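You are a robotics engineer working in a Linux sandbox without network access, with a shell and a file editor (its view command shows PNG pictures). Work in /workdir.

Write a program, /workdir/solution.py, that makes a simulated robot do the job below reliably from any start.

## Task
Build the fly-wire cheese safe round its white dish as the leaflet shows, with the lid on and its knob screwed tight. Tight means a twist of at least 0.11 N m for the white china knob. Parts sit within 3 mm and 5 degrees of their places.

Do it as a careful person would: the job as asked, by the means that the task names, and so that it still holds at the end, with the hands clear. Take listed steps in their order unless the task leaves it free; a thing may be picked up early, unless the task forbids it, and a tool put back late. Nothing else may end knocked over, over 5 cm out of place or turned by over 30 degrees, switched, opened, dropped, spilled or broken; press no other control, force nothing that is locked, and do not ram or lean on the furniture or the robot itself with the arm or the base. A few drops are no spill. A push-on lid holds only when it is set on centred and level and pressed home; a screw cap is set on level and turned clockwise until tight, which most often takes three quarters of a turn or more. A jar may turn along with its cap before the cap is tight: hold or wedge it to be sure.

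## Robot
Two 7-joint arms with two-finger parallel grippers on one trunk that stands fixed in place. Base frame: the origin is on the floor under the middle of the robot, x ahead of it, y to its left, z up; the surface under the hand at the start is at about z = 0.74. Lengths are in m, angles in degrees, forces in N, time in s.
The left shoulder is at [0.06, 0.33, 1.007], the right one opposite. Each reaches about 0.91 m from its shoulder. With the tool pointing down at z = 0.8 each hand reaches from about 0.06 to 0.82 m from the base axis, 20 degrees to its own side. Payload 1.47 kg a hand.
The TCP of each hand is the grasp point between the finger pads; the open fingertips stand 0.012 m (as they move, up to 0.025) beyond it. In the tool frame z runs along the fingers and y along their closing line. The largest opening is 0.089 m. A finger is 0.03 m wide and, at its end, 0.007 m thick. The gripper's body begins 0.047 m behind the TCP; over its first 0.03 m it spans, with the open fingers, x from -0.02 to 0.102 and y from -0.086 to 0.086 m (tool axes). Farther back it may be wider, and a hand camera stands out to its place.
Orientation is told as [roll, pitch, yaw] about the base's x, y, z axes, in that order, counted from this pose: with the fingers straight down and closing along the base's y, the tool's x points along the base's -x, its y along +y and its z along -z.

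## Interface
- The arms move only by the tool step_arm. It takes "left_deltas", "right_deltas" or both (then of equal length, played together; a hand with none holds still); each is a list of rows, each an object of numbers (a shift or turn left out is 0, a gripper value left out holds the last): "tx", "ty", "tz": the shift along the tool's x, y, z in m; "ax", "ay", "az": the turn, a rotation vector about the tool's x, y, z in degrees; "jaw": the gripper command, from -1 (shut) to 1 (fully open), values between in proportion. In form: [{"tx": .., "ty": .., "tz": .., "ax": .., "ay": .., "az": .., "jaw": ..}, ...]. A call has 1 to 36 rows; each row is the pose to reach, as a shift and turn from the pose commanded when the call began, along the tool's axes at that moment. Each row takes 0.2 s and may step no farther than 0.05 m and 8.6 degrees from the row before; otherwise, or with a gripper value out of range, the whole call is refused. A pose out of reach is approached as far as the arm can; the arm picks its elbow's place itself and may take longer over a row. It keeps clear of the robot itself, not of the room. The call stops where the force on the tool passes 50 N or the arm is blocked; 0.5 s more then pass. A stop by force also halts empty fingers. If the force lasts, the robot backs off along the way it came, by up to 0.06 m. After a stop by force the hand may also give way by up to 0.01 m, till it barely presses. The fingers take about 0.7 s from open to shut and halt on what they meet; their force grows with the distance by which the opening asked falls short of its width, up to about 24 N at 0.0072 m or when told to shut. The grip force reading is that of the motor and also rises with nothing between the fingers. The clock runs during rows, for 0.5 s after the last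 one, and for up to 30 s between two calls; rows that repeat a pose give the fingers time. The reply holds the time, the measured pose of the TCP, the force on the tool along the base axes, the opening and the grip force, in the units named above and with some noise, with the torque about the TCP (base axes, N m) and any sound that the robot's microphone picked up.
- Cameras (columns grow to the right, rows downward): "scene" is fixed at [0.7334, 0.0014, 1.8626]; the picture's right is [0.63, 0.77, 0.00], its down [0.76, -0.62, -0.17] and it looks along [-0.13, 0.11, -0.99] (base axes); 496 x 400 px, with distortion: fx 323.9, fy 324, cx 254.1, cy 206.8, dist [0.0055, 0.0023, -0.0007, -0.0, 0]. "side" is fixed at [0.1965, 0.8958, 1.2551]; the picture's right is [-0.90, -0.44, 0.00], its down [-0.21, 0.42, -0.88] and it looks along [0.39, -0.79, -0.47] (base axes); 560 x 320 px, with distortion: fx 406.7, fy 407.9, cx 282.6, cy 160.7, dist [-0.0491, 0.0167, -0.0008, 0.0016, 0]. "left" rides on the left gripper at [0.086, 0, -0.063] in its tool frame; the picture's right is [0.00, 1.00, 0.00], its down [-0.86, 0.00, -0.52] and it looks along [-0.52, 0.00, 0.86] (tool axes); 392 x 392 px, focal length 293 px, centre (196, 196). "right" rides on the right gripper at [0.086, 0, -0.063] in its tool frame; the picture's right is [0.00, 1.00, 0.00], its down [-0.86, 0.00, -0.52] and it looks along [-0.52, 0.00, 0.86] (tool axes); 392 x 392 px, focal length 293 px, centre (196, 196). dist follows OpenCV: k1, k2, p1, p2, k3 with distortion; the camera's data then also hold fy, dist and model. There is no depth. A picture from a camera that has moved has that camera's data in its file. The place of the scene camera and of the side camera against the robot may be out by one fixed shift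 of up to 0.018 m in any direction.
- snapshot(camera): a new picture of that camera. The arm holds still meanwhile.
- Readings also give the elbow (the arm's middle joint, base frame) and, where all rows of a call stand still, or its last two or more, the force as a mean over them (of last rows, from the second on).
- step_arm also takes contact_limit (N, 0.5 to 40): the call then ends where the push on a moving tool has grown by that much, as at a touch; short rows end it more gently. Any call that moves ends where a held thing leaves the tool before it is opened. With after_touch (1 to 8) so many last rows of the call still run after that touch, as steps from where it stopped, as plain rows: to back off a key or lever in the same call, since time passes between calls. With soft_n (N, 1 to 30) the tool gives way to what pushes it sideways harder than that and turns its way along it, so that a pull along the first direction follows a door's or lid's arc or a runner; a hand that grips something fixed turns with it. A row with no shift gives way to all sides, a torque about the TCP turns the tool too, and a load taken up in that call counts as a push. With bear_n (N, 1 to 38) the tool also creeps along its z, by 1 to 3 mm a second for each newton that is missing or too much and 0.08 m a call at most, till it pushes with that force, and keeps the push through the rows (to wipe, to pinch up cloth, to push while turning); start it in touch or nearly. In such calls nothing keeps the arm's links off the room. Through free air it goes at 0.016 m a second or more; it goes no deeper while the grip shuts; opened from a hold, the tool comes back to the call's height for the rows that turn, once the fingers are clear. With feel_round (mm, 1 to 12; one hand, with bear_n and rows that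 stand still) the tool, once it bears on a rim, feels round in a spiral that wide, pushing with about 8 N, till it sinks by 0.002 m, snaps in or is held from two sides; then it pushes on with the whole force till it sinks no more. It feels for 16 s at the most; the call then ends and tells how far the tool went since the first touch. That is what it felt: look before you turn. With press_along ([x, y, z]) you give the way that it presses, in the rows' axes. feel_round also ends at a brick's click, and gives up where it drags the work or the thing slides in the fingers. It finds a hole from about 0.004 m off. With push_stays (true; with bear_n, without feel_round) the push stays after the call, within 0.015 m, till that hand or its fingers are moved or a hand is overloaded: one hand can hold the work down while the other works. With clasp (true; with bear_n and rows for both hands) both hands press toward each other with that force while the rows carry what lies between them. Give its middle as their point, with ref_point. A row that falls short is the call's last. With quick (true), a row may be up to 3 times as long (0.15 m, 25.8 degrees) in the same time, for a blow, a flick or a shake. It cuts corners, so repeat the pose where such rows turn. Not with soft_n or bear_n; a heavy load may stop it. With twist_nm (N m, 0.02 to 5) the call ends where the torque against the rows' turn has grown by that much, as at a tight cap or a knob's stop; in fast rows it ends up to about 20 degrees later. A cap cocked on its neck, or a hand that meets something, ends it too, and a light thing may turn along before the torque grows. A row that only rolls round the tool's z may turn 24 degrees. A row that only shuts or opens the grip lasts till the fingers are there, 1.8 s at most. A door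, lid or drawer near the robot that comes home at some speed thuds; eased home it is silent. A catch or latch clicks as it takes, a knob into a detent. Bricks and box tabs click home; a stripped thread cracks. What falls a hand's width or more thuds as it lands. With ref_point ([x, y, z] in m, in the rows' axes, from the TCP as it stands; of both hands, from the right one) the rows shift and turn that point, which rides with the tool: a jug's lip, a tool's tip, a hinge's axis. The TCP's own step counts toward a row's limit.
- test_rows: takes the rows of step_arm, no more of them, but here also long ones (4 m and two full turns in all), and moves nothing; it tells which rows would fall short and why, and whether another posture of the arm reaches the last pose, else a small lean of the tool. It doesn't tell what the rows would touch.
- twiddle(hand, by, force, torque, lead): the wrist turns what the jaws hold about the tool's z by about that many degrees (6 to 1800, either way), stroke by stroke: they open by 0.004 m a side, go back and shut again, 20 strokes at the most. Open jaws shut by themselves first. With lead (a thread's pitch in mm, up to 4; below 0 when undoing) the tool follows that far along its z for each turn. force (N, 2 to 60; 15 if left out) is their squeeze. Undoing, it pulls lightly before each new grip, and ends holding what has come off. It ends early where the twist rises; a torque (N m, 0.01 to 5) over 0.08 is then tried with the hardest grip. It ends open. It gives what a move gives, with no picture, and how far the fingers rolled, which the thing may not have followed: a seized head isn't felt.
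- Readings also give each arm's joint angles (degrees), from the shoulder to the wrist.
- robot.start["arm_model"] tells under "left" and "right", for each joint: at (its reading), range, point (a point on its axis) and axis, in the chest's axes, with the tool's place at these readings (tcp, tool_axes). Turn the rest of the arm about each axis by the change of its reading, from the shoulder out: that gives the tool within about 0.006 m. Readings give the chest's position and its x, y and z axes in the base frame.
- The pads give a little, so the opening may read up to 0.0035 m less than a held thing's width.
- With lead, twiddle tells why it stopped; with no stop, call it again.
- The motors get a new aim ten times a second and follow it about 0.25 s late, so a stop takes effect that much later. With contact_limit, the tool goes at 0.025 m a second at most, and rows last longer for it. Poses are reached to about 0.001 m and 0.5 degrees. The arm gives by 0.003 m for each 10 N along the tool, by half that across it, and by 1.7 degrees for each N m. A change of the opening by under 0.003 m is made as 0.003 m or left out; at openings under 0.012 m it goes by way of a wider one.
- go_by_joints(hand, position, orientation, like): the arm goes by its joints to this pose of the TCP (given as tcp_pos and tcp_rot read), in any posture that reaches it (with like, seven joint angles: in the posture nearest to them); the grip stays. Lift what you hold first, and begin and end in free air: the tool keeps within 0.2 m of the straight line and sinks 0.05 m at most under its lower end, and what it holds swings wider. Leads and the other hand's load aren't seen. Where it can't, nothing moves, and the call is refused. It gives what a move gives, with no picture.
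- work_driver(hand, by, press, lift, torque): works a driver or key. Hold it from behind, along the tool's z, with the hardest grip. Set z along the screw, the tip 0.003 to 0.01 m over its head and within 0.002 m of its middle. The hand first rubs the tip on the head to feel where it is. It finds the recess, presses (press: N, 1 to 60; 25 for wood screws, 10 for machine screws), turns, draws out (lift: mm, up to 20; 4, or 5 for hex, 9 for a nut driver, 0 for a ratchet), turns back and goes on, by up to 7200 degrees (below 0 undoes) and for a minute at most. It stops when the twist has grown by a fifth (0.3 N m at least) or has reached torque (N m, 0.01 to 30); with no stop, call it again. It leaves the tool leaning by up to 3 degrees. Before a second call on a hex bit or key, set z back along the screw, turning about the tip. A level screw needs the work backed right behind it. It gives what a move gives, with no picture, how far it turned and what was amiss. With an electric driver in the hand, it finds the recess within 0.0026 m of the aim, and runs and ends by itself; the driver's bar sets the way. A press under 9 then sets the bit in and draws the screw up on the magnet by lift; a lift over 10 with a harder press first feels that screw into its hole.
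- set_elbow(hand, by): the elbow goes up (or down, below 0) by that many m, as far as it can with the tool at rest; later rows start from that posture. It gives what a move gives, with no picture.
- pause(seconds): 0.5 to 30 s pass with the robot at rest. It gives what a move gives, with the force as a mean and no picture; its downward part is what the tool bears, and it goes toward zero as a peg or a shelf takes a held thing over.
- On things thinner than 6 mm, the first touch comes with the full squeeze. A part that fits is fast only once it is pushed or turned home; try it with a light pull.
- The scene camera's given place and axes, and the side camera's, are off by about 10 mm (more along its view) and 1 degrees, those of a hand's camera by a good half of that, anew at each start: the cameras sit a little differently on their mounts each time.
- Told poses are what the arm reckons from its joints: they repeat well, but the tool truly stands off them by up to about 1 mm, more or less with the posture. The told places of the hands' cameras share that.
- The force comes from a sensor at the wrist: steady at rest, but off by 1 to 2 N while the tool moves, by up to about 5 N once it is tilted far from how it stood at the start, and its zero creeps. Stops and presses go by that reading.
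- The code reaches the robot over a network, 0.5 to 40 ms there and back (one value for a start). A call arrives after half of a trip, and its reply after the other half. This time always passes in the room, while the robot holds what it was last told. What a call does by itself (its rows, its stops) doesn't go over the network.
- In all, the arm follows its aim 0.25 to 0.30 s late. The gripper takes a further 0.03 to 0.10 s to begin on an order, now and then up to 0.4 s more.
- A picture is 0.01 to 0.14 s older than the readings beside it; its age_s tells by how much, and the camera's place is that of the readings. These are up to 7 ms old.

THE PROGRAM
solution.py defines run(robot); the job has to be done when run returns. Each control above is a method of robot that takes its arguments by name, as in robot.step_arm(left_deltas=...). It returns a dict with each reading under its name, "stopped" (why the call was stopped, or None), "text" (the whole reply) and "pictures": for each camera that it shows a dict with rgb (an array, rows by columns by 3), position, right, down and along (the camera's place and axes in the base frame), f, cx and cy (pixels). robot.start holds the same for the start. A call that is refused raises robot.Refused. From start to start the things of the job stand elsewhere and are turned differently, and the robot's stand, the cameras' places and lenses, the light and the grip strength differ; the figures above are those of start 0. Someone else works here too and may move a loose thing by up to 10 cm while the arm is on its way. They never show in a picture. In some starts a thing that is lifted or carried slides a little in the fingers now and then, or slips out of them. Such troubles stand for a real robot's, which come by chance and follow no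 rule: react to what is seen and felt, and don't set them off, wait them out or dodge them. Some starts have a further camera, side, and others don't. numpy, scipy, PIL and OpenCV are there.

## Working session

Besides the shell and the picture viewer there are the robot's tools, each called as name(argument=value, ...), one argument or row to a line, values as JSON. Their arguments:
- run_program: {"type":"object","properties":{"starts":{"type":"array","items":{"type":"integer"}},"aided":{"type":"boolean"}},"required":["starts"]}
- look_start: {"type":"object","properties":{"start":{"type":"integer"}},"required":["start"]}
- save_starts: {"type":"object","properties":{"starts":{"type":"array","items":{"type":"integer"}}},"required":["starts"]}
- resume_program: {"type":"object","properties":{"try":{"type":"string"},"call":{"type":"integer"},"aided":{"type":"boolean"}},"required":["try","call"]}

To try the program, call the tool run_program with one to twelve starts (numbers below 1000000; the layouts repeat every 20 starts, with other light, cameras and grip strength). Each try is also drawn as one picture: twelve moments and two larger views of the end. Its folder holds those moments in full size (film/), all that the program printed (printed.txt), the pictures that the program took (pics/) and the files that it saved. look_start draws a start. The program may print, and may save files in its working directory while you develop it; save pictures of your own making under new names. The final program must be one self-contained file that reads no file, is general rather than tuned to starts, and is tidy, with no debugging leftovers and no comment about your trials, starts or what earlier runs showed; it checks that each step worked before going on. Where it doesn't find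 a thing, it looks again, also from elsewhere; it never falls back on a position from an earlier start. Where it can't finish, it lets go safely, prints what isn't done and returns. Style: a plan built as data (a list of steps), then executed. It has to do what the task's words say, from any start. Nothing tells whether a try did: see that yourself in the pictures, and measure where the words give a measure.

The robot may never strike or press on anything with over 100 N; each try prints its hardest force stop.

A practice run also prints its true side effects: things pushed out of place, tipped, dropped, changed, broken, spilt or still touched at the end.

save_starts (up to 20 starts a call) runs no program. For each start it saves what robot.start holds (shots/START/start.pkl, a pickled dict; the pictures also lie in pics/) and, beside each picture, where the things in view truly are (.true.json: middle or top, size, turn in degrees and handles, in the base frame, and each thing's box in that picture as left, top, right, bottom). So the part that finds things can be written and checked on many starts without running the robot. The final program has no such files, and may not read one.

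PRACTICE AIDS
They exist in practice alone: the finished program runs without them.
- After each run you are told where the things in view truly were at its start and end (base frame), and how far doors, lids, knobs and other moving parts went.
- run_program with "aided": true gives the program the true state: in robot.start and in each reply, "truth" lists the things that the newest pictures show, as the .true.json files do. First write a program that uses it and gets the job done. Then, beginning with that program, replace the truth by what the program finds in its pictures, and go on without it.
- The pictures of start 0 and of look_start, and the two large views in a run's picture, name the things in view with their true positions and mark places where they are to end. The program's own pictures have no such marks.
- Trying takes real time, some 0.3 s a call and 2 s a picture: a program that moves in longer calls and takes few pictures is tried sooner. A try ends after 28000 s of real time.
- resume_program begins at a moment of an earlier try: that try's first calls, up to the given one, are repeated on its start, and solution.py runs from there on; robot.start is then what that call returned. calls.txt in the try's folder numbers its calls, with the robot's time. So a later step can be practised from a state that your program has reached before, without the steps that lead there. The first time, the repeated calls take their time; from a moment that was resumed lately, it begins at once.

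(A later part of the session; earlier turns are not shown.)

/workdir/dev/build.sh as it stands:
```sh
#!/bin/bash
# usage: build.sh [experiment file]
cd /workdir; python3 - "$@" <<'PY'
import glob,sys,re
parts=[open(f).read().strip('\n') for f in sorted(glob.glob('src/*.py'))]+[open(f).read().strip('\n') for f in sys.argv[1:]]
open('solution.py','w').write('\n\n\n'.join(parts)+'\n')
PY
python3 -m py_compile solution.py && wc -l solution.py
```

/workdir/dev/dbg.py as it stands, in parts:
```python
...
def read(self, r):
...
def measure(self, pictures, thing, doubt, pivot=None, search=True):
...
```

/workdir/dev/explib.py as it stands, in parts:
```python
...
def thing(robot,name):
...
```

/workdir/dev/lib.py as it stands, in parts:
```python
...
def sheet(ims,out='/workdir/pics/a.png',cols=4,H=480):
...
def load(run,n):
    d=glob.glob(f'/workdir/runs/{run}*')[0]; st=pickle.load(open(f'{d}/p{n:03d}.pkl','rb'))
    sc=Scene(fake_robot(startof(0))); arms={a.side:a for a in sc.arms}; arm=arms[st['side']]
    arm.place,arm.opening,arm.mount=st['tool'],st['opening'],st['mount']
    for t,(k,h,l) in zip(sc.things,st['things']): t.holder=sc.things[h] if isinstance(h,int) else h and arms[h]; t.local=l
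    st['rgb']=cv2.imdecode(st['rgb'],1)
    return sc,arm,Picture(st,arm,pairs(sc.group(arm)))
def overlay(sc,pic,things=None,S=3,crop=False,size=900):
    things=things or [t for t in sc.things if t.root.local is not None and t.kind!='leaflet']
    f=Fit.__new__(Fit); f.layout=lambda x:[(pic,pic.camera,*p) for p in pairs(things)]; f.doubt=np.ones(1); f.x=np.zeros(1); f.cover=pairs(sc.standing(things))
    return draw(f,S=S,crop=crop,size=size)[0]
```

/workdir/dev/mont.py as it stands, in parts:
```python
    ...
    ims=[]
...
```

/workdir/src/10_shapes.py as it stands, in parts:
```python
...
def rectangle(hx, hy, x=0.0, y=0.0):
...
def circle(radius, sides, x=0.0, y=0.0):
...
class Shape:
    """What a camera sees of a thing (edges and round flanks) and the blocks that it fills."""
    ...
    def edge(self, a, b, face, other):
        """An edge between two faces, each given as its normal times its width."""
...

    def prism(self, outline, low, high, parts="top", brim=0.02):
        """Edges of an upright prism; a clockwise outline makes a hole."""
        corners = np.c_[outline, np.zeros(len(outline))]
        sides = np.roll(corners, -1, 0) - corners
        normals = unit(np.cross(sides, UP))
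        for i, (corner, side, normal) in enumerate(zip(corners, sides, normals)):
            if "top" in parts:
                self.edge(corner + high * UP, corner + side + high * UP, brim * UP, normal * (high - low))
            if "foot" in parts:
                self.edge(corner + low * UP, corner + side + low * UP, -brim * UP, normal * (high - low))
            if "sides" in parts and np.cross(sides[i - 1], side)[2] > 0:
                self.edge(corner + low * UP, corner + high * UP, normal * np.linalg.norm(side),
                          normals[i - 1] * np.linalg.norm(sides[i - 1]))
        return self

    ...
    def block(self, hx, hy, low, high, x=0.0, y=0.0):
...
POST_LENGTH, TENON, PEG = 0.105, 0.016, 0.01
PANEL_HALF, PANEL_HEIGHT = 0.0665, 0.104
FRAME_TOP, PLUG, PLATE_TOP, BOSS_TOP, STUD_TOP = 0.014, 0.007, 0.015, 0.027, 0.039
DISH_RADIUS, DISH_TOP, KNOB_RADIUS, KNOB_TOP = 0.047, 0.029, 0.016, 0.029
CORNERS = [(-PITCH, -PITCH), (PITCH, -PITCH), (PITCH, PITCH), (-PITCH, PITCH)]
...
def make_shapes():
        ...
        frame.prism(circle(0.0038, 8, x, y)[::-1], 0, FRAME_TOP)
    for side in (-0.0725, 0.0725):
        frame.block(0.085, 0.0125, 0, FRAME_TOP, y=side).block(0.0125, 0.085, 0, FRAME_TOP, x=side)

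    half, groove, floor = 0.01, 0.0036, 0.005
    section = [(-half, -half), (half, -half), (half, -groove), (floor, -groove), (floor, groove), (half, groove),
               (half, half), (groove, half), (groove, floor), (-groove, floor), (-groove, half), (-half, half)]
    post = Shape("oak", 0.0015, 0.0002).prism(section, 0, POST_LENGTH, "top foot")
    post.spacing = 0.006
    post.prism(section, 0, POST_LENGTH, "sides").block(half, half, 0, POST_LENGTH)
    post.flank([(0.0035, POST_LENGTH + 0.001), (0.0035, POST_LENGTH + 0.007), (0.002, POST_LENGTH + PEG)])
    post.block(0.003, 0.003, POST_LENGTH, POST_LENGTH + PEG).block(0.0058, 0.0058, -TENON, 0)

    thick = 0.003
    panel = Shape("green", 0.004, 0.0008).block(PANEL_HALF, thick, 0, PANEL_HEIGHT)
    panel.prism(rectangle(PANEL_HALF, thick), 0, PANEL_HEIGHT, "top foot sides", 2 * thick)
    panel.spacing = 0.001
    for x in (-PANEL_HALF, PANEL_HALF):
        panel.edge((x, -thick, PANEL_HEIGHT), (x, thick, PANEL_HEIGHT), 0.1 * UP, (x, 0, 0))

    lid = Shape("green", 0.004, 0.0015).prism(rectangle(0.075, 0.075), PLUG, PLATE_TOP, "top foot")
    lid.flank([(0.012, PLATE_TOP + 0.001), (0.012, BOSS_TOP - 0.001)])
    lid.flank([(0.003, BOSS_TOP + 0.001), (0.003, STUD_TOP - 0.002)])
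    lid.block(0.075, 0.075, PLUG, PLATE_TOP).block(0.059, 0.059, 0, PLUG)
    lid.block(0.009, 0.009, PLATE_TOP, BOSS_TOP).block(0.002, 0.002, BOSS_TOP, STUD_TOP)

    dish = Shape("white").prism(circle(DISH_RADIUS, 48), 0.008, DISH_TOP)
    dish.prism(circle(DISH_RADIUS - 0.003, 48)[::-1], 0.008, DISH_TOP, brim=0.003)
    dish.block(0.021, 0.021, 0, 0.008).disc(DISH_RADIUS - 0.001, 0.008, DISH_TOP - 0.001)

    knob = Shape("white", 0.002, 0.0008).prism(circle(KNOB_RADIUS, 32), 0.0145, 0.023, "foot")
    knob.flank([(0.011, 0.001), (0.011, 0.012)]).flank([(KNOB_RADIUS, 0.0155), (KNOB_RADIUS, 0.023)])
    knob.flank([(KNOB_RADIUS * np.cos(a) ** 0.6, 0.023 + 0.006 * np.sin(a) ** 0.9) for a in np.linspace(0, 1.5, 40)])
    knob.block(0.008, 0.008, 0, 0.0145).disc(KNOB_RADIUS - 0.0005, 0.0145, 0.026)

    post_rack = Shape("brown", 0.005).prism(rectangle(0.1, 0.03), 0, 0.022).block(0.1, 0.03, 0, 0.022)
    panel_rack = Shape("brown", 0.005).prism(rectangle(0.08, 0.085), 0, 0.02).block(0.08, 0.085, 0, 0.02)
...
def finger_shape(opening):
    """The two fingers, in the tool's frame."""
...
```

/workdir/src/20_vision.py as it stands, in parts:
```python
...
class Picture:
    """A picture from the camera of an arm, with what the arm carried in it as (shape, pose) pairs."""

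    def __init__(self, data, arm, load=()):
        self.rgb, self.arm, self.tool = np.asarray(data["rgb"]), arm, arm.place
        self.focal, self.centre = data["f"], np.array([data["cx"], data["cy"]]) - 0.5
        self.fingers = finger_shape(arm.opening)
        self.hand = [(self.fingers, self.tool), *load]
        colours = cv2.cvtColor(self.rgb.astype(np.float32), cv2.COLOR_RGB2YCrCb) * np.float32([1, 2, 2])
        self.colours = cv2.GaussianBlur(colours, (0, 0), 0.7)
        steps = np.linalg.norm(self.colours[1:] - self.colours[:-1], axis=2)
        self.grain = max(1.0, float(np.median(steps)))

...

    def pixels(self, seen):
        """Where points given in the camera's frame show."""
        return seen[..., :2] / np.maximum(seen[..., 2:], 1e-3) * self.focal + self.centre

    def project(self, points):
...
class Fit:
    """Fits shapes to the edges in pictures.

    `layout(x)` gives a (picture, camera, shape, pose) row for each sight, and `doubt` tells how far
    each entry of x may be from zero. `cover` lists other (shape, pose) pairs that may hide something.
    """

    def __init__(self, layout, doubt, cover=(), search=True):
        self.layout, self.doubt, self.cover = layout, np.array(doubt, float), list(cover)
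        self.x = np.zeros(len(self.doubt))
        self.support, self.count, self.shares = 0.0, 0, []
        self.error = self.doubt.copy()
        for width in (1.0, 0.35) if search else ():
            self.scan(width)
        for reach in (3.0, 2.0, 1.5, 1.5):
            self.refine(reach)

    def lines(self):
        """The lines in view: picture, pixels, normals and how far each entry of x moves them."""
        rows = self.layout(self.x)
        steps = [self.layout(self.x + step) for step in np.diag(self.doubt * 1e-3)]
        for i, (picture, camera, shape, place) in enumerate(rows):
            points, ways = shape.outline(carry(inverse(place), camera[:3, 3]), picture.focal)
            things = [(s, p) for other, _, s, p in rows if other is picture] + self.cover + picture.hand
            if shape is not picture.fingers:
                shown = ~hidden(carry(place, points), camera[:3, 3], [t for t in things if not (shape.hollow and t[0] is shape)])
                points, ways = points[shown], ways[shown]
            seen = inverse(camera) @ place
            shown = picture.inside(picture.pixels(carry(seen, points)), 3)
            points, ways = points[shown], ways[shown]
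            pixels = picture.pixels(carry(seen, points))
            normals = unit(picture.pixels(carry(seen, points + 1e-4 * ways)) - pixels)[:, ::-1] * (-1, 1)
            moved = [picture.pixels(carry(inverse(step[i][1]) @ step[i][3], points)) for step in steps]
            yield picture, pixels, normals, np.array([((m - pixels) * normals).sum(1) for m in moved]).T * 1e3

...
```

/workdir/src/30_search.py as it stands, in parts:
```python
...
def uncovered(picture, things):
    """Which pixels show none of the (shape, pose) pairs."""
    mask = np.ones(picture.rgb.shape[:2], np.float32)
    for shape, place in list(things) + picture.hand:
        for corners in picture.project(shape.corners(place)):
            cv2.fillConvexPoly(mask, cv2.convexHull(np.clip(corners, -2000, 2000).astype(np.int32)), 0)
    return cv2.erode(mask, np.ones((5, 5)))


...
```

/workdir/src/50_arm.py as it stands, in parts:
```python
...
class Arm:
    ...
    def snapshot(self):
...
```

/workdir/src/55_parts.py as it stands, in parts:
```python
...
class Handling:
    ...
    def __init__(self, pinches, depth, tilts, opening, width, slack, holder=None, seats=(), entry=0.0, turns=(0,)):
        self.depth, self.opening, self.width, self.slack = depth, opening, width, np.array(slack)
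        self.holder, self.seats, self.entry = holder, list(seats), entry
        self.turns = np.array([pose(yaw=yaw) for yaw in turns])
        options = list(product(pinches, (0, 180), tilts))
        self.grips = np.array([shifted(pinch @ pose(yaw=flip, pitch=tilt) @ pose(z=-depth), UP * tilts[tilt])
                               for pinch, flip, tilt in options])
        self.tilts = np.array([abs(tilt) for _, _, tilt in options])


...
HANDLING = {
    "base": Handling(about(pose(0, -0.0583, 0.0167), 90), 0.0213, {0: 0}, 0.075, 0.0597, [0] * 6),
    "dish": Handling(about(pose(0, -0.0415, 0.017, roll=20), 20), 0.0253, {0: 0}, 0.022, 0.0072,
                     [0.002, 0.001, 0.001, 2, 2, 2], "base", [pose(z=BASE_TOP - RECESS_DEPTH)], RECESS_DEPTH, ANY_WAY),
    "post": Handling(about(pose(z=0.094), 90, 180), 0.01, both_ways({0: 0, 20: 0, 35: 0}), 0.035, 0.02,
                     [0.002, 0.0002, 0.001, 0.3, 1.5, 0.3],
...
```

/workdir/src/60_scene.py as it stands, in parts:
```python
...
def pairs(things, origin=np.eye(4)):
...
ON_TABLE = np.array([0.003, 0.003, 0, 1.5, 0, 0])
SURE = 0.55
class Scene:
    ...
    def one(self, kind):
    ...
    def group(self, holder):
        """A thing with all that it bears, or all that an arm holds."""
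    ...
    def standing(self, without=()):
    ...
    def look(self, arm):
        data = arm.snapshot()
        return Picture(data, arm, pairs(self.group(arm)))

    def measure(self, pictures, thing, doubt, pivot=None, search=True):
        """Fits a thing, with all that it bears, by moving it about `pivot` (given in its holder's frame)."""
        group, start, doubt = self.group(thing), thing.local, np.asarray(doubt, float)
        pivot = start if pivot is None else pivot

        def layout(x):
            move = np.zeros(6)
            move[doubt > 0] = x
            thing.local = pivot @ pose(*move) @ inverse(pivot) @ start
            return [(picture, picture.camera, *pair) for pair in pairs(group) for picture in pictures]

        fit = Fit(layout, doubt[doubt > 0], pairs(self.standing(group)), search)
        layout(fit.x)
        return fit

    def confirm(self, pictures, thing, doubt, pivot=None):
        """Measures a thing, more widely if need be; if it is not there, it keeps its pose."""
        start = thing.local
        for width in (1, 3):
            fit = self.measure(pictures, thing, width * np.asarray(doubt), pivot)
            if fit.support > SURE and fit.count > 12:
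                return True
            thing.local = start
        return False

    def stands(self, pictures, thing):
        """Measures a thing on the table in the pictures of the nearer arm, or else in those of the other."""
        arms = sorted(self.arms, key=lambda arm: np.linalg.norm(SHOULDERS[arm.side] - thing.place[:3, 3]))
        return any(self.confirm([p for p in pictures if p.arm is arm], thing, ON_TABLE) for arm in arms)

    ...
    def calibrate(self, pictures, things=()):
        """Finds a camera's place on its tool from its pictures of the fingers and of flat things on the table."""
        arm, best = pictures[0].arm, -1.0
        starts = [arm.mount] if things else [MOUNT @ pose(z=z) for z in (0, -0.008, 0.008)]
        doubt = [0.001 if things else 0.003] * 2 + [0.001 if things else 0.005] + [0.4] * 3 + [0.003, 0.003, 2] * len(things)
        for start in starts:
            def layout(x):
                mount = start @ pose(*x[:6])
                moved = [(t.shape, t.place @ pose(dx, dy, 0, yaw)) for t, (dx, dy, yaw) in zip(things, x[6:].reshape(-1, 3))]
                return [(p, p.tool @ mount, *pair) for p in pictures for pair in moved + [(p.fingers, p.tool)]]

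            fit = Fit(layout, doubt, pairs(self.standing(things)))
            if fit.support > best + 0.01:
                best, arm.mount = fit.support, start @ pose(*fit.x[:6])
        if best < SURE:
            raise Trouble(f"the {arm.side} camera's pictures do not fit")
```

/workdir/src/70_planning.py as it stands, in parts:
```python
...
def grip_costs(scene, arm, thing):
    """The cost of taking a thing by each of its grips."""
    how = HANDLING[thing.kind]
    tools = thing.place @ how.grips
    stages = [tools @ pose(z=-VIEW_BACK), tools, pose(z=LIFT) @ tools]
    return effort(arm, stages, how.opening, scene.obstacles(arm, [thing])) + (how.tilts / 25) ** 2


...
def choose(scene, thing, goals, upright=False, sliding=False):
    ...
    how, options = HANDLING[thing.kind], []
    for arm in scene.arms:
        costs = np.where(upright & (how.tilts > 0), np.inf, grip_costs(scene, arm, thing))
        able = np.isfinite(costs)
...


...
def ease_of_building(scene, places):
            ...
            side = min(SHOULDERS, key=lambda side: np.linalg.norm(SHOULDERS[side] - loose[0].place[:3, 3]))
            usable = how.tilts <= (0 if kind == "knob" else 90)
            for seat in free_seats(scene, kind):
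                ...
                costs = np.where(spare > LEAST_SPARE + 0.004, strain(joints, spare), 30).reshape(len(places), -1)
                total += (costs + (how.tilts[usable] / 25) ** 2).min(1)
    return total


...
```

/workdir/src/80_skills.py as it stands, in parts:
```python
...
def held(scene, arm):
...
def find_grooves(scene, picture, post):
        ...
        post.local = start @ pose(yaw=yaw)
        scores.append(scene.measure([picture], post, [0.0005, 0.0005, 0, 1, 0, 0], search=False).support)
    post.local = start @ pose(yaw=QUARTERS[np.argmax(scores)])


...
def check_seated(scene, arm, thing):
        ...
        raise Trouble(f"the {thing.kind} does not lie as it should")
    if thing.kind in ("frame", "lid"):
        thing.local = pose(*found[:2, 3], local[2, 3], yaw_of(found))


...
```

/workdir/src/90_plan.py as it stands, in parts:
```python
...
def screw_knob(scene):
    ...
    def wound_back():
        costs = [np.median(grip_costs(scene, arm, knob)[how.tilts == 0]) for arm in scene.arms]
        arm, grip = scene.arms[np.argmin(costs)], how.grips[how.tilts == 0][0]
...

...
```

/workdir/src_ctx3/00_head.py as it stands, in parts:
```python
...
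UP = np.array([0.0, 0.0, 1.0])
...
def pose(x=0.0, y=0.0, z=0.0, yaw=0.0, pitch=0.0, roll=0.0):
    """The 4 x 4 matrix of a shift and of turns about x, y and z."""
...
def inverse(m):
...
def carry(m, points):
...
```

```bash
cd /workdir && python3 - <<'PY'
p='src/10_shapes.py'; s=open(p).read()
a=s.index('    dish = Shape('); b=s.index('    dish.block(')
s=s[:a]+'''    dish = Shape("white", rounding=0, hollow=True).prism(circle(DISH_RADIUS, 48), 0.008, DISH_TOP)
    dish.prism(circle(0.0253, 24), -0.02, 0.0064)
'''+s[b:]
s=s.replace('DISH_RADIUS, DISH_TOP, KNOB_RADIUS, KNOB_TOP = 0.047, 0.029, 0.016, 0.029','DISH_RADIUS, DISH_TOP, KNOB_RADIUS = 0.0472, 0.0282, 0.016').replace('DISH_TOP - 0.001)','DISH_TOP)')
s=s.replace('''    post.spacing = 0.006
''','''    post.prism(rectangle(0.0058, 0.0058), -TENON, 0, "foot")
    post.spacing = 0.006
''')
open(p,'w').write(s)
PY
cd dev && cat > t6.py <<'EOF'
from lib import *
ims=[]
for grp in ((12,13),(16,17),(21,22,23,24,25,26,27,28),(31,32),(36,37),(40,41),(44,45),(48,49)):
    nominal=None
    for n in grp:
        sc,arm,pic=load('016',n); t=held(sc,arm); how=HANDLING[t.kind]
        nominal=t.local if nominal is None else nominal; t.local=nominal; pic.hand=pic.hand[:1]
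        sc.measure([pic],sc.one('base'),ON_TABLE,search=False)
        f=sc.measure([pic],t,how.slack,pose(z=how.depth)); foot=(t.local-nominal)[:3,3]*1e3
        print(n,t.kind,f'{f.support:.2f}/{f.count}',(f.x*[1e3,1e3,1e3,1,1,1]).round(1),'foot',foot.round(1))
        if n in(13,17,22,28,32,37): ims.append(overlay(sc,pic,[t],S=6,crop=True))
sheet(ims,cols=6,H=330)
big=[im if i==0 else im[:im.shape[0]//3] for i,im in enumerate(ims)]; sheet(big,cols=3,H=520)
EOF
python3 t6.py
```

```text
12 dish 0.79/47 [-0.1  1.6  0.6  0.1 -0.4  4.4] foot [-0.2 -0.6 -2. ]
13 dish 0.88/46 [-0.1  1.6  0.7  0.1 -0.4  4.5] foot [-0.3 -0.7 -2. ]
16 post 0.79/91 [-0.8  0.   0.  -0.1 -0.1  0. ] foot [-0.9 -0.  -0. ]
17 post 0.76/91 [-0.8  0.  -0.  -0.1 -0.2  0. ] foot [-1.   0.  -0.1]
21 post 0.84/80 [-1.1 -0.1  0.  -0.1  0.2 -0.2] foot [-0.7  0.3  0. ]
22 post 0.81/80 [-1.2 -0.1  0.2 -0.   0.3 -0.2] foot [-0.8  0.3  0.2]
23 post 0.86/81 [-0.9 -0.1 -1.1 -0.   0.3 -0. ] foot [-0.3 -0.1 -1.1]
24 post 0.79/80 [-0.9 -0.1 -1.1 -0.1  0.4 -0.1] foot [-0.3  0.  -1.1]
25 post 0.90/81 [-1.6 -0.1 -1.5 -0.1  1.   0.1] foot [ 0.1 -0.3 -1.6]
26 post 0.85/81 [-1.6 -0.1 -1.5 -0.   1.1  0.1] foot [ 0.1 -0.2 -1.6]
27 post 0.87/81 [-1.7 -0.1 -2.5 -0.1  2.   0.1] foot [ 1.5 -0.3 -2.6]
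28 post 0.90/80 [-1.7 -0.1 -2.5 -0.   2.   0.1] foot [ 1.6 -0.2 -2.6]
31 post 0.93/91 [-0.6  0.1  0.5 -0.   0.2 -0.1] foot [-0.3  0.3  0.5]
32 post 0.94/91 [-0.6  0.1  0.5 -0.   0.2 -0.1] foot [-0.3  0.3  0.5]
36 post 0.84/101 [-0.3  0.  -0.7 -0.2 -0.  -0. ] foot [-0.4  0.1 -0.7]
37 post 0.90/101 [-0.2  0.  -0.8 -0.2 -0.1 -0. ] foot [-0.4  0.1 -0.8]
40 panel 0.72/62 [ 3.3  0.  -0.2  0.1 -0.1  0.1] foot [ 3.2 -0.1 -0.2]
41 panel 0.80/62 [ 3.6  0.  -0.1  0.1  0.1 -0. ] foot [ 3.8  0.  -0.1]
44 panel 0.92/60 [ 0.5  0.  -0.2  0.1 -0.2  0. ] foot [ 0.2 -0.1 -0.3]
45 panel 0.89/61 [ 0.4  0.  -0.2  0.1 -0.1  0. ] foot [ 0.3 -0.1 -0.3]
48 panel 0.89/127 [ 0.5 -0.  -1.2  0.1  0.2 -0. ] foot [ 0.9  0.1 -1.2]
49 panel 0.87/125 [ 0.5 -0.  -1.1  0.2  0.2 -0. ] foot [ 0.8 -0.  -1.1]
```

View /workdir/pics/a.png

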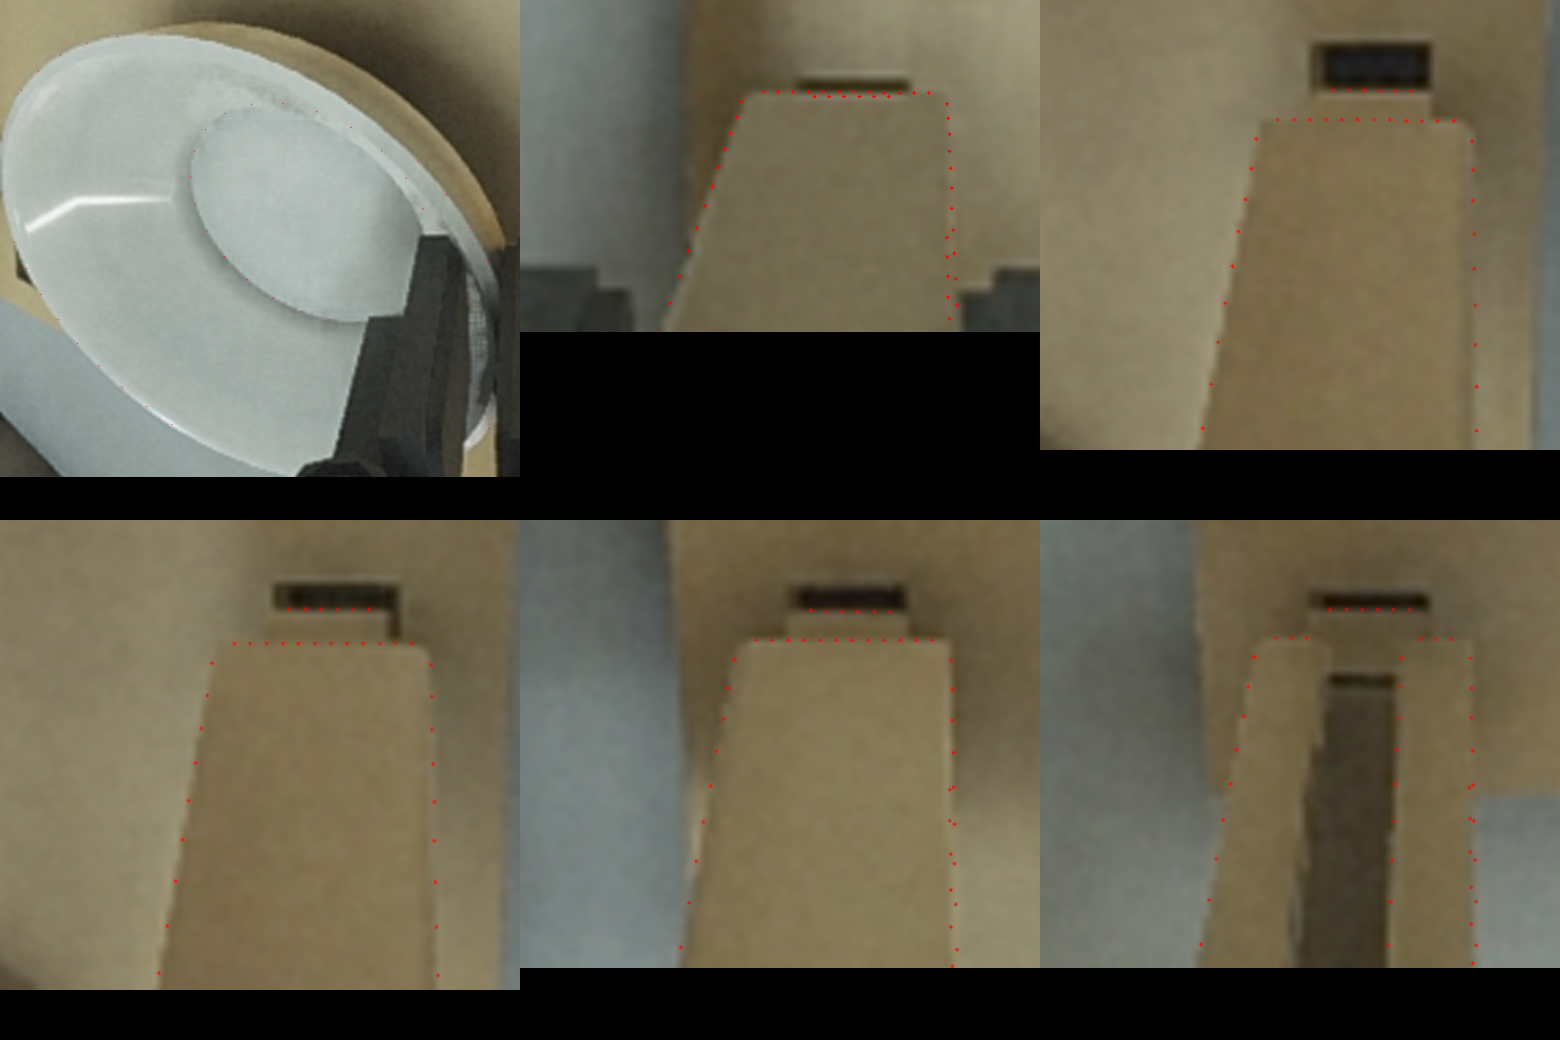

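```bash
cd /workdir/dev && cat > t6.py <<'EOF'
from lib import *
ims=[];ims2=[]
for n in (40,41,44,45,48,49):
    sc,arm,pic=load('016',n); t=held(sc,arm); how=HANDLING[t.kind]
    if n in(40,44,48): nominal=t.local
    t.local=nominal
    im=overlay(sc,pic,[t],S=6,size=9000)
    for L,x in((ims,1),(ims2,-1)):
        pts=pic.project(carry(t.place,[[x*PANEL_HALF,0,PANEL_HEIGHT],[-x*PANEL_HALF,0,PANEL_HEIGHT]])); c=pts[pts[:,1].argmin() if x>0 else pts[:,1].argmax()]*6
        y0=int(np.clip(c[1]-270,0,im.shape[0]-540)); L.append(im[y0:y0+540,int(c[0])-150:int(c[0])+150])
cv2.imwrite('/workdir/pics/a.png',np.vstack([np.hstack(ims),np.hstack(ims2)]))
EOF
python3 t6.py
```

```text
(no output)
```

View /workdir/pics/a.png

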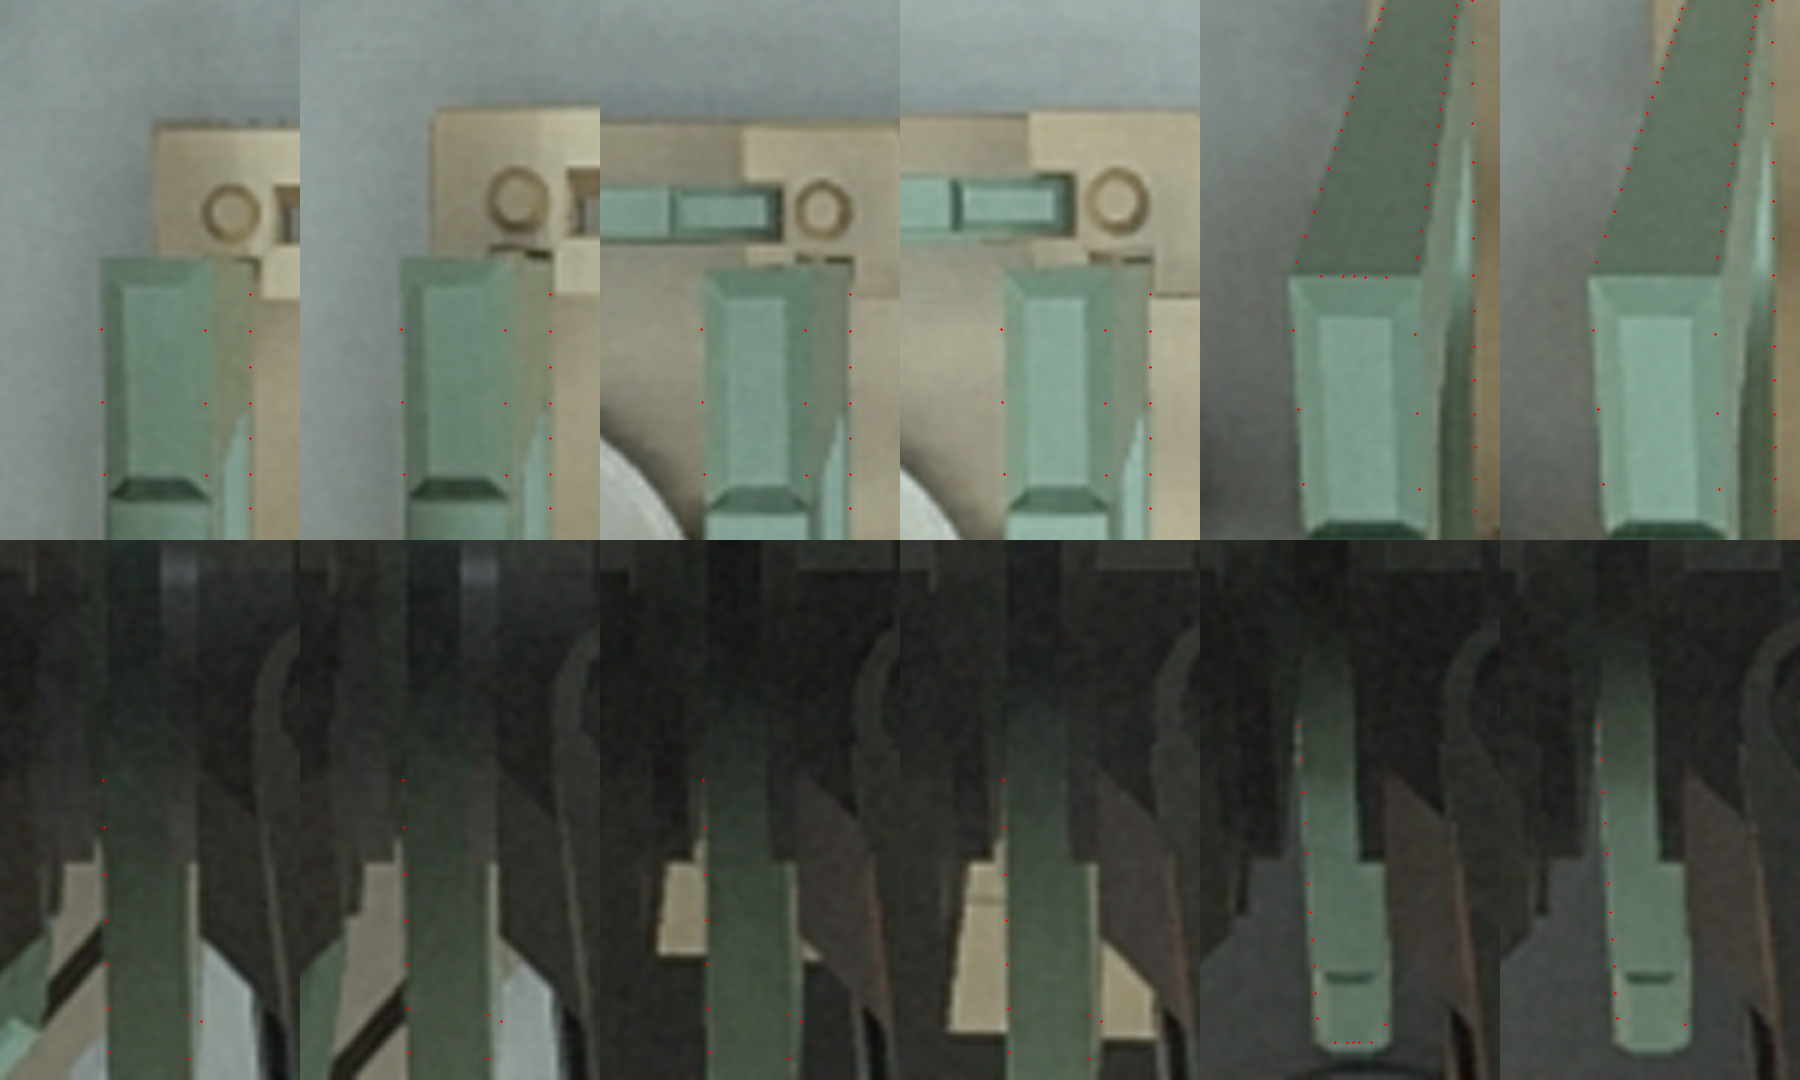

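```bash
cd /workdir && python3 - <<'PY'
p='src/10_shapes.py'; s=open(p).read()
a=s.index('    thick = 0.003\n'); b=s.index('    lid = Shape(')
s=s[:a]+'''    thick, stile, bevel = 0.003, 0.014, 0.0014
    panel = Shape("green", 0.004, 0.0008).block(PANEL_HALF, thick, 0, PANEL_HEIGHT)
    for y in (-thick, thick):
        for z, up in ((0, -1), (PANEL_HEIGHT, 1)):
            panel.edge((-PANEL_HALF, y, z), (PANEL_HALF, y, z), 2 * thick * up * UP, (0, 30 * y, 0))
    panel.prism(rectangle(PANEL_HALF, thick), 0, PANEL_HEIGHT, "sides")
    panel.spacing = 0.0005
    for sign in (-1, 1):
        end, inner, top = sign * PANEL_HALF, sign * (PANEL_HALF - stile), (0, 0, 0.1)
        panel.mark((end, -thick, PANEL_HEIGHT - bevel), (end, thick, PANEL_HEIGHT - bevel), top)
        panel.mark((inner, -thick, PANEL_HEIGHT), (inner, thick, PANEL_HEIGHT), top)
        panel.mark((end, -thick, bevel), (end, thick, bevel), (sign * 0.03, 0, 0))

'''+s[b:]
s=s.replace('''    def prism(self,''','''    def mark(self, a, b, face):
        """A line that shows wherever one face does."""
        return self.edge(a, b, face, face)

    def prism(self,''')
open(p,'w').write(s)

p='src/20_vision.py'; s=open(p).read()
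s=s.replace('''    """A picture from the camera of an arm, with what the arm carried in it as (shape, pose) pairs."""''','''    """A picture from the camera of an arm, with the things that the arm carried in it."""''')
s=s.replace('''        self.fingers = finger_shape(arm.opening)
        self.hand = [(self.fingers, self.tool), *load]
''','''        self.fingers, self.load = finger_shape(arm.opening), {thing: thing.place for thing in load}
''')
s=s.replace('''    def pixels(self, seen):''','''    def hand(self, without=()):
        """The fingers and their load, as (shape, pose) pairs."""
        return [(self.fingers, self.tool)] + [(t.shape, place) for t, place in self.load.items() if t not in without]

    def pixels(self, seen):''')
s=s.replace('''each entry of x may be from zero. `cover` lists other (shape, pose) pairs that may hide something.''','''each entry of x may be from zero. `cover` tells, for each picture, what else may hide something.''')
s=s.replace('cover=(), search=True):','cover, search=True):').replace('np.array(doubt, float), list(cover)','np.array(doubt, float), cover')
s=s.replace('self.cover + picture.hand','self.cover[picture]')
open(p,'w').write(s)
p='src/30_search.py'; s=open(p).read(); s=s.replace('picture.hand:','picture.hand():'); open(p,'w').write(s)
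p='src/60_scene.py'; s=open(p).read()
s=s.replace('''        data = arm.snapshot()
        return Picture(data, arm, pairs(self.group(arm)))
''','''        return Picture(arm.snapshot(), arm, self.group(arm))

    def cover(self, pictures, without):
        return {picture: pairs(self.standing(without)) + picture.hand(without) for picture in pictures}
''')
s=s.replace('pairs(self.standing(group)), search)','self.cover(pictures, group), search)').replace('Fit(layout, doubt, pairs(self.standing(things)))','Fit(layout, doubt, self.cover(pictures, things))')
a=s.index('    def confirm('); b=s.index('    def stands(')
s=s[:a]+'''    def confirm(self, pictures, thing, doubt, pivot=None):
        """Measures a thing, near its pose and then more widely; if it is not there, it keeps its pose."""
        start = thing.local
        best, found = SURE, None
        for width in (0, 1, 3):
            if width < 3 or best < 0.75:
                fit = self.measure(pictures, thing, max(width, 1) * np.asarray(doubt), pivot, search=width > 0)
                if fit.support > best + 0.01 * width and fit.count > 12:
                    best, found = fit.support, thing.local
                thing.local = start
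        thing.local = start if found is None else found
        return found is not None

'''+s[b:]
open(p,'w').write(s)

p='src/55_parts.py'; s=open(p).read()
s=s.replace('''        self.tilts = np.array([abs(tilt) for _, _, tilt in options])
''','''        tilts = np.array([tilt for _, _, tilt in options])
        self.upright = tilts == 0
        # A tilt that brings the camera over the part shows less of it.
        self.costs = (tilts / 25) ** 2 + np.maximum(tilts, 0) / 12
''')
open(p,'w').write(s)
p='src/70_planning.py'; s=open(p).read()
s=s.replace('+ (how.tilts / 25) ** 2','+ how.costs').replace('upright & (how.tilts > 0)','upright & ~how.upright').replace('usable = how.tilts <= (0 if kind == "knob" else 90)','usable = how.upright | (kind != "knob")').replace('(how.tilts[usable] / 25) ** 2','how.costs[usable]')
open(p,'w').write(s)
p='src/90_plan.py'; s=open(p).read()
s=s.replace('(how.tilts / 25) ** 2','how.costs').replace('how.tilts == 0','how.upright')
open(p,'w').write(s)
p='src/80_skills.py'; s=open(p).read()
s=s.replace('''        scores.append(scene.measure([picture], post, [0.0005, 0.0005, 0, 1, 0, 0], search=False).support)''','''        fit = scene.measure([picture], post, [0.0005, 0.0005, 0, 1, 0, 0], search=False)
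        scores.append((fit.support - 0.6) * fit.count)''')
s=s.replace('if thing.kind in ("frame", "lid"):\n        thing.local','if thing.kind in ("dish", "frame", "lid"):\n        thing.local')
open(p,'w').write(s)
p='dev/lib.py'; s=open(p).read()
s=s.replace('Picture(st,arm,pairs(sc.group(arm)))','Picture(st,arm,sc.group(arm))').replace('f.cover=pairs(sc.standing(things))','f.cover=sc.cover([pic],things)')
open(p,'w').write(s)
PY
cd dev && cat > t6.py <<'EOF'
from lib import *
rng=np.random.default_rng(0)
for grp in ((12,13),(16,17),(21,28),(36,37),(40,41),(44,45),(48,49)):
    nominal=None
    for n in grp:
        sc,arm,pic=load('016',n); t=held(sc,arm); how=HANDLING[t.kind]
        nominal=t.local if nominal is None else nominal; t.local=nominal
        sc.measure([pic],sc.one('base'),ON_TABLE,search=False)
        ok=sc.confirm([pic],t,how.slack,pose(z=how.depth)); ref=t.local; f=sc.measure([pic],t,how.slack,pose(z=how.depth),search=False); t.local=ref
        out=[]
        for k in range(6):
            t.local=pose(z=how.depth)@pose(*(rng.normal(size=6)*how.slack*1.0))@pose(z=-how.depth)@ref
            good=sc.confirm([pic],t,how.slack,pose(z=how.depth)); out.append(f"{np.linalg.norm((t.local-ref)[:3,3])*1e3:.1f}"+'' *good+'!'*(not good))
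        print(n,t.kind,ok,f'{f.support:.2f}/{f.count}','foot',((ref-nominal)[:3,3]*1e3).round(1),'err',(f.error*[1e3,1e3,1e3,1,1,1]).round(1),*out)
for n in (7,8,11,15,19,30,34,39,43,47,57,12,16,22,36,40,41,44,48,49,50):
    sc,arm,pic=load('016',n); r=sc.one('dish' if n==11 else 'panel_rack' if n in(7,8,39,43,47,57) else 'post_rack' if n in(15,19,30,34) else 'base')
    if n>13 and r.kind=='base': d=sc.one('dish'); d.local=pose(-.0013,-.0013,.016)
    start=r.local; t0=time.time(); ok=sc.confirm([pic],r,ON_TABLE); dt=time.time()-t0; ref=r.local; f=sc.measure([pic],r,ON_TABLE,search=False); out=[]
    for k in range(6):
        r.local=ref@pose(*(rng.normal(size=6)*ON_TABLE*(1 if k<3 else 2.5))); good=sc.confirm([pic],r,ON_TABLE); out.append(f"{np.linalg.norm((r.local-ref)[:3,3])*1e3:.1f}"+'!'*(not good))
    print(n,r.kind,ok,f'{f.support:.2f}/{f.count} {dt:.1f}s',((ref-start)[:2,3]*1e3).round(1),*out)
EOF
python3 t6.py
```

```text
12 dish True 0.82/46 foot [-0.2 -0.6 -2. ] err [1.2 0.2 0.4 1.6 0.5 0.2] 0.1 0.8 0.2 0.1 0.5 0.1
13 dish True 0.88/46 foot [-0.3 -0.7 -2. ] err [1.2 0.2 0.4 1.6 0.5 0.2] 0.2 0.4 0.2 0.2 0.8 0.2
16 post True 0.78/91 foot [-0.9 -0.  -0. ] err [0.5 0.1 0.4 0.3 0.1 0.1] 0.4 0.3 1.1 0.2 0.3 0.5
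17 post True 0.77/91 foot [-1.   0.  -0.1] err [0.4 0.1 0.4 0.3 0.1 0.1] 0.2 0.6 0.3 0.1 0.2 0.6
21 post True 0.84/80 foot [-0.7  0.2  0.1] err [0.4 0.1 0.4 0.3 0.2 0.1] 0.8 0.3 0.5 0.6 0.2 0.8
28 post True 0.90/80 foot [ 1.6 -0.2 -2.6] err [0.4 0.1 0.4 0.3 0.2 0.1] 0.2 0.6 0.7 0.7 0.5 0.9
36 post True 0.84/100 foot [-0.3  0.1 -0.7] err [0.5 0.1 0.4 0.3 0.2 0.1] 0.4 0.2 0.2 0.6 0.1 0.3
37 post True 0.90/100 foot [-0.4  0.1 -0.8] err [0.5 0.1 0.4 0.3 0.2 0.1] 0.1 0.3 0.5 0.7 0.5 1.0
40 panel True 0.87/62 foot [ 0.9 -0.1 -0.3] err [0.3 0.1 0.8 0.1 0.9 0.1] 1.5 1.9 1.9 0.2 1.3 3.5
41 panel True 0.92/62 foot [ 1.  -0.  -0.4] err [0.3 0.1 0.9 0.1 0.9 0.1] 7.9 1.3 2.3 0.9 8.7 1.9
44 panel True 0.93/59 foot [ 0.2 -0.1 -0.3] err [0.3 0.1 0.8 0.1 0.9 0.1] 3.0 1.0 2.6 1.6 3.7 1.6
45 panel True 0.90/60 foot [ 0.2 -0.1 -0.3] err [0.3 0.1 0.8 0.1 0.9 0.1] 4.5 3.4 1.5 0.3 1.8 2.8
48 panel True 0.89/123 foot [ 1.3  0.1 -1.2] err [0.2 0.1 0.7 0.1 0.3 0.1] 1.3 0.4 1.4 0.4 0.9 0.4
49 panel True 0.87/123 foot [ 1.1 -0.  -1.2] err [0.2 0.1 0.7 0.1 0.3 0.1] 2.3 1.8 1.5 0.5 0.3 0.3
7 panel_rack True 0.82/339 0.2s [-0.2  0.3] 0.0 0.0 0.0 0.0 0.0 0.0
8 panel_rack True 0.68/344 0.3s [ 2.  -0.8] 0.0 0.0 0.0 0.0 0.0 0.0
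11 dish True 0.80/66 0.0s [0.3 0.4] 0.0 0.0 0.0 0.0 0.0 0.1
15 post_rack True 0.91/338 0.2s [0.1 0.2] 0.0 0.0 0.0 0.0 0.0 0.0
19 post_rack True 0.94/359 0.2s [-0.  0.] 0.0 0.0 0.0 0.0 0.0 0.0
30 post_rack True 0.95/275 0.1s [0.1 0.1] 0.0 0.0 0.0 0.0 0.0 0.0
34 post_rack True 0.95/221 0.1s [-0.2 -0.7] 0.0 0.0 0.0 0.0 0.0 0.0
39 panel_rack True 0.65/346 0.4s [0.9 0.2] 0.1 0.2 0.2 0.2 15.9! 0.2
43 panel_rack True 0.73/351 0.3s [0.1 0.2] 0.0 0.0 0.0 0.0 0.0 0.0
47 panel_rack True 0.77/287 0.1s [0.1 0.2] 0.0 0.0 0.0 0.0 0.0 0.0
57 panel_rack True 0.80/248 0.1s [-0.1  0.2] 0.0 0.0 0.0 0.0 0.0 0.0
12 base True 0.98/147 0.1s [ 0.1 -0.1] 0.0 0.0 0.0 0.0 0.0 0.0
16 base True 0.96/228 0.1s [-0.3  0.2] 0.0 0.0 0.0 0.0 0.0 0.0
22 base True 0.97/207 0.1s [-0.3 -0.2] 0.0 0.0 0.0 0.0 0.0 0.0
36 base True 0.96/182 0.1s [ 0.2 -0.4] 0.0 0.0 0.0 0.0 0.0 0.0
40 base True 0.94/546 0.2s [-0.7 -0.1] 0.0 0.0 0.0 0.0 0.0 0.0
41 base True 0.93/508 0.2s [0.2 0.1] 0.0 0.0 0.0 0.0 0.0 0.0
44 base True 0.93/568 0.2s [ 0.2 -0. ] 0.0 0.0 0.0 0.0 0.0 0.0
48 base True 0.77/642 0.2s [ 0.2 -0.3] 0.4 0.3 0.4 0.4 0.4 0.4
49 base True 0.49/582 0.2s [0.1 0.1] 2.4 2.4 2.4 2.4 2.4 2.4
50 base True 0.23/458 0.5s [1.4 1.8] 1.9! 4.3! 2.6! 11.1! 9.5! 9.1!
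```

```bash
cd /workdir && python3 - <<'PY'
p='src/60_scene.py'; s=open(p).read()
s=s.replace('''        group, start, doubt = self.group(thing), thing.local, np.asarray(doubt, float)
        pivot = start if pivot is None else pivot
''','''        group, doubt = self.group(thing), np.asarray(doubt, float)
        pivot, rest = (thing.local, np.eye(4)) if pivot is None else (pivot, inverse(pivot) @ thing.local)
''').replace('pivot @ pose(*move) @ inverse(pivot) @ start','pivot @ pose(*move) @ rest')
open(p,'w').write(s)
PY
cd dev && python3 mock.py | cut -c1-200; cd .. && dev/build.sh dev/dbg.py
```

```text
0 park-5 diL1.9 poL0.1 poL0.0 poL0.0 poL0.0 paL1.6 paL0.5 paL0.6 paL0.9/15 frR1.6 liR0.8/20 knR0.5 knL0.0 gap 15 n54 9s
1 park-10 [-10,-2,0] baL0.0 diL1.9 poL1.7/20 poL0.0 poL0.0 poL0.0 paL0.9/15 paL0.9/15 paL0.5 paL0.3 frR1.7 liR0.6/20 knR0.5 knL0.0 gap 15 n56 9s
2 park-20 diL1.9 poR0.0 poR0.0 poL0.0 poL0.0 paL0.8 paL0.5 paL0.5 paL0.0 frL1.6 liR0.0 knR1.0 knL0.0 gap 15 n56 8s
3 park-20 [-4,2,0] paL0.5 [4,0,15] baL0.0 diL1.9 poL1.7/20 poL0.0 poL0.0 poL0.0 paL0.9/15 paL0.9/15 paL0.5 paL0.4/15 frR1.6 liR0.0 knR0.6 knL0.0 gap 15 n56 11s
4 park-30 diL1.9 poR0.4 poR0.0 poL0.3 poR0.0 paR0.5 paL0.5 paL0.5 paL0.0 frR2.2 liR0.0 knR0.5 knL0.0 gap 15 n53 9s
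5 park-20 [-4,1,22] paL0.5 diL1.9 poL0.4 poL0.0 poL0.0 poL0.0 paL0.5 paL0.5 paL0.5 paL0.6/15 frR1.6 liR0.6/20 knR2.4/20 knR0.5 knL0.0 gap 15 n58 10s
6 park-20 diL1.9 poL1.7/20 poL0.0 poL0.0 poL0.0 paL1.1/15 paL0.9/15 paL0.5 paL0.0 frR1.6 liR0.2 knR0.5 knL0.0 gap 15 n53 9s
7 park-20 [-6,2,0] baR0.0 diL2.0 poR0.1 poL2.1/20 poL0.0 poL0.0 paR2.1/15 paL1.2/15 paL0.5 paL0.3 frR1.6 liR0.6/20 knR0.5 knR0.0 gap 15 n59 8s
8 park-30 [2,0,-15] baL0.0 diL1.9 poL0.7/20 poL0.0 poL0.0 poL0.0 paL1.3/15 paL0.9/15 paL1.0/15 paL0.4/15 frR1.6 liR0.0 knR3.9/20 knR0.5 knL0.0 gap 15 n62 9s
9 park-30 [-4,1,0] paL0.5 [-12,2,0] baR0.0 diL1.9 poR1.0 poL0.0 poL0.0 poL0.0 paL0.9/15 paL0.9/15 paL0.5 paL0.0 frR1.6 liR0.0 knR0.5 knL0.0 gap 15 n58 10s
10 park-20 [-3,2,0] paL0.8 diL1.9 poL1.7/20 poL0.0 poL0.0 poL0.0 paL0.9/15 paL0.9/15 paL0.5 paL0.4/15 frR1.7 liR0.0 knR2.6/20 knR0.5 knL0.0 gap 15 n57 10s
11 park-10 [-3,3,-22] paL0.5 diL1.9 poL2.2/20 poL1.0 poL0.0 poL0.0 paL3.1/30 paL1.1/15 paL1.0 paL1.4/15 frL1.6 liR0.6/20 knL2.1 knR0.4 gap 9 n57 10s
12 park-30 frR2.9 <gap -1 at 29 [ 0.55 -0.19  0.88]->[ 0.62 -0.45  0.79]> [-16,2,0] baR0.0 diL1.9 poR0.0 poL0.0 poL0.0 poL0.0 paL1.4/15 paL0.9/15 paL0.7 paL0.4/15 frR1.6 liR0.1 knR0.5 knL0.0 gap -1 n6
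13 park-20 [-4,1,22] paL0.5 [-10,0,15] baL0.0 diL1.9 poL2.2/20 poL0.0 poL0.0 poL0.0 paL1.6/15 paL1.0/15 paL1.1/15 paL0.4/15 frR1.6 liR0.0 knR0.7 knL0.0 gap 15 n59 10s
14 park-5 [-3,-1,8] paL0.5 diL1.9 poL1.9/20 poL0.0 poL0.0 poL0.0 paL0.9/15 paL0.5 paL0.5 paL0.4/15 frL1.6 liR0.1 knR0.5 knL0.0 gap 15 n55 10s
15 park-5 [-3,-1,22] paL0.5 [-14,-2,-15] baL0.0 diL1.9 poL1.8/20 poL0.0 poL0.0 poL0.0 paL0.9/15 paL0.5 paL0.8 paL0.6/15 frL1.6 liR0.0 knR0.5 knL0.0 gap 15 n56 9s
16 park-20 [-3,1,8] paL1.0 diL1.9 poL2.4/20 poL0.9 poL0.0 poL0.0 paR1.3/15 paL1.1/15 paL0.5 paL0.4/15 frR1.6 liR0.6/20 knR0.6 knR0.0 gap 15 n57 10s
17 park-30 [-18,0,0] baR0.1 diL1.9 poR0.7 poL0.0 poR0.0 poL0.0 paR0.9/15 paL1.1/15 paL0.5 paL0.8/15 frR1.6 liR0.7/20 knR0.5 knL0.0 gap 15 n55 7s
18 park-10 [-4,1,0] paL0.5 [-8,-2,0] baL0.0 diL1.9 poL1.7/20 poL0.0 poL0.0 poL0.0 paL1.1/15 paL1.0/15 paL0.5 paL0.2 frR1.6 liR0.6/20 knR2.4/20 <gap 7 at 29 [ 0.6  -0.44  0.83]->[ 0.58 -0.45  0.83]> kn
19 park-5 diL1.9 poL0.3 poL0.2 poL0.2 poR0.0 paL0.5 paL0.5 paL0.5 paL1.1 frL1.6 liL0.0 knR2.4/20 knR0.5 knL0.0 gap 15 n55 9s
1489 solution.py
```

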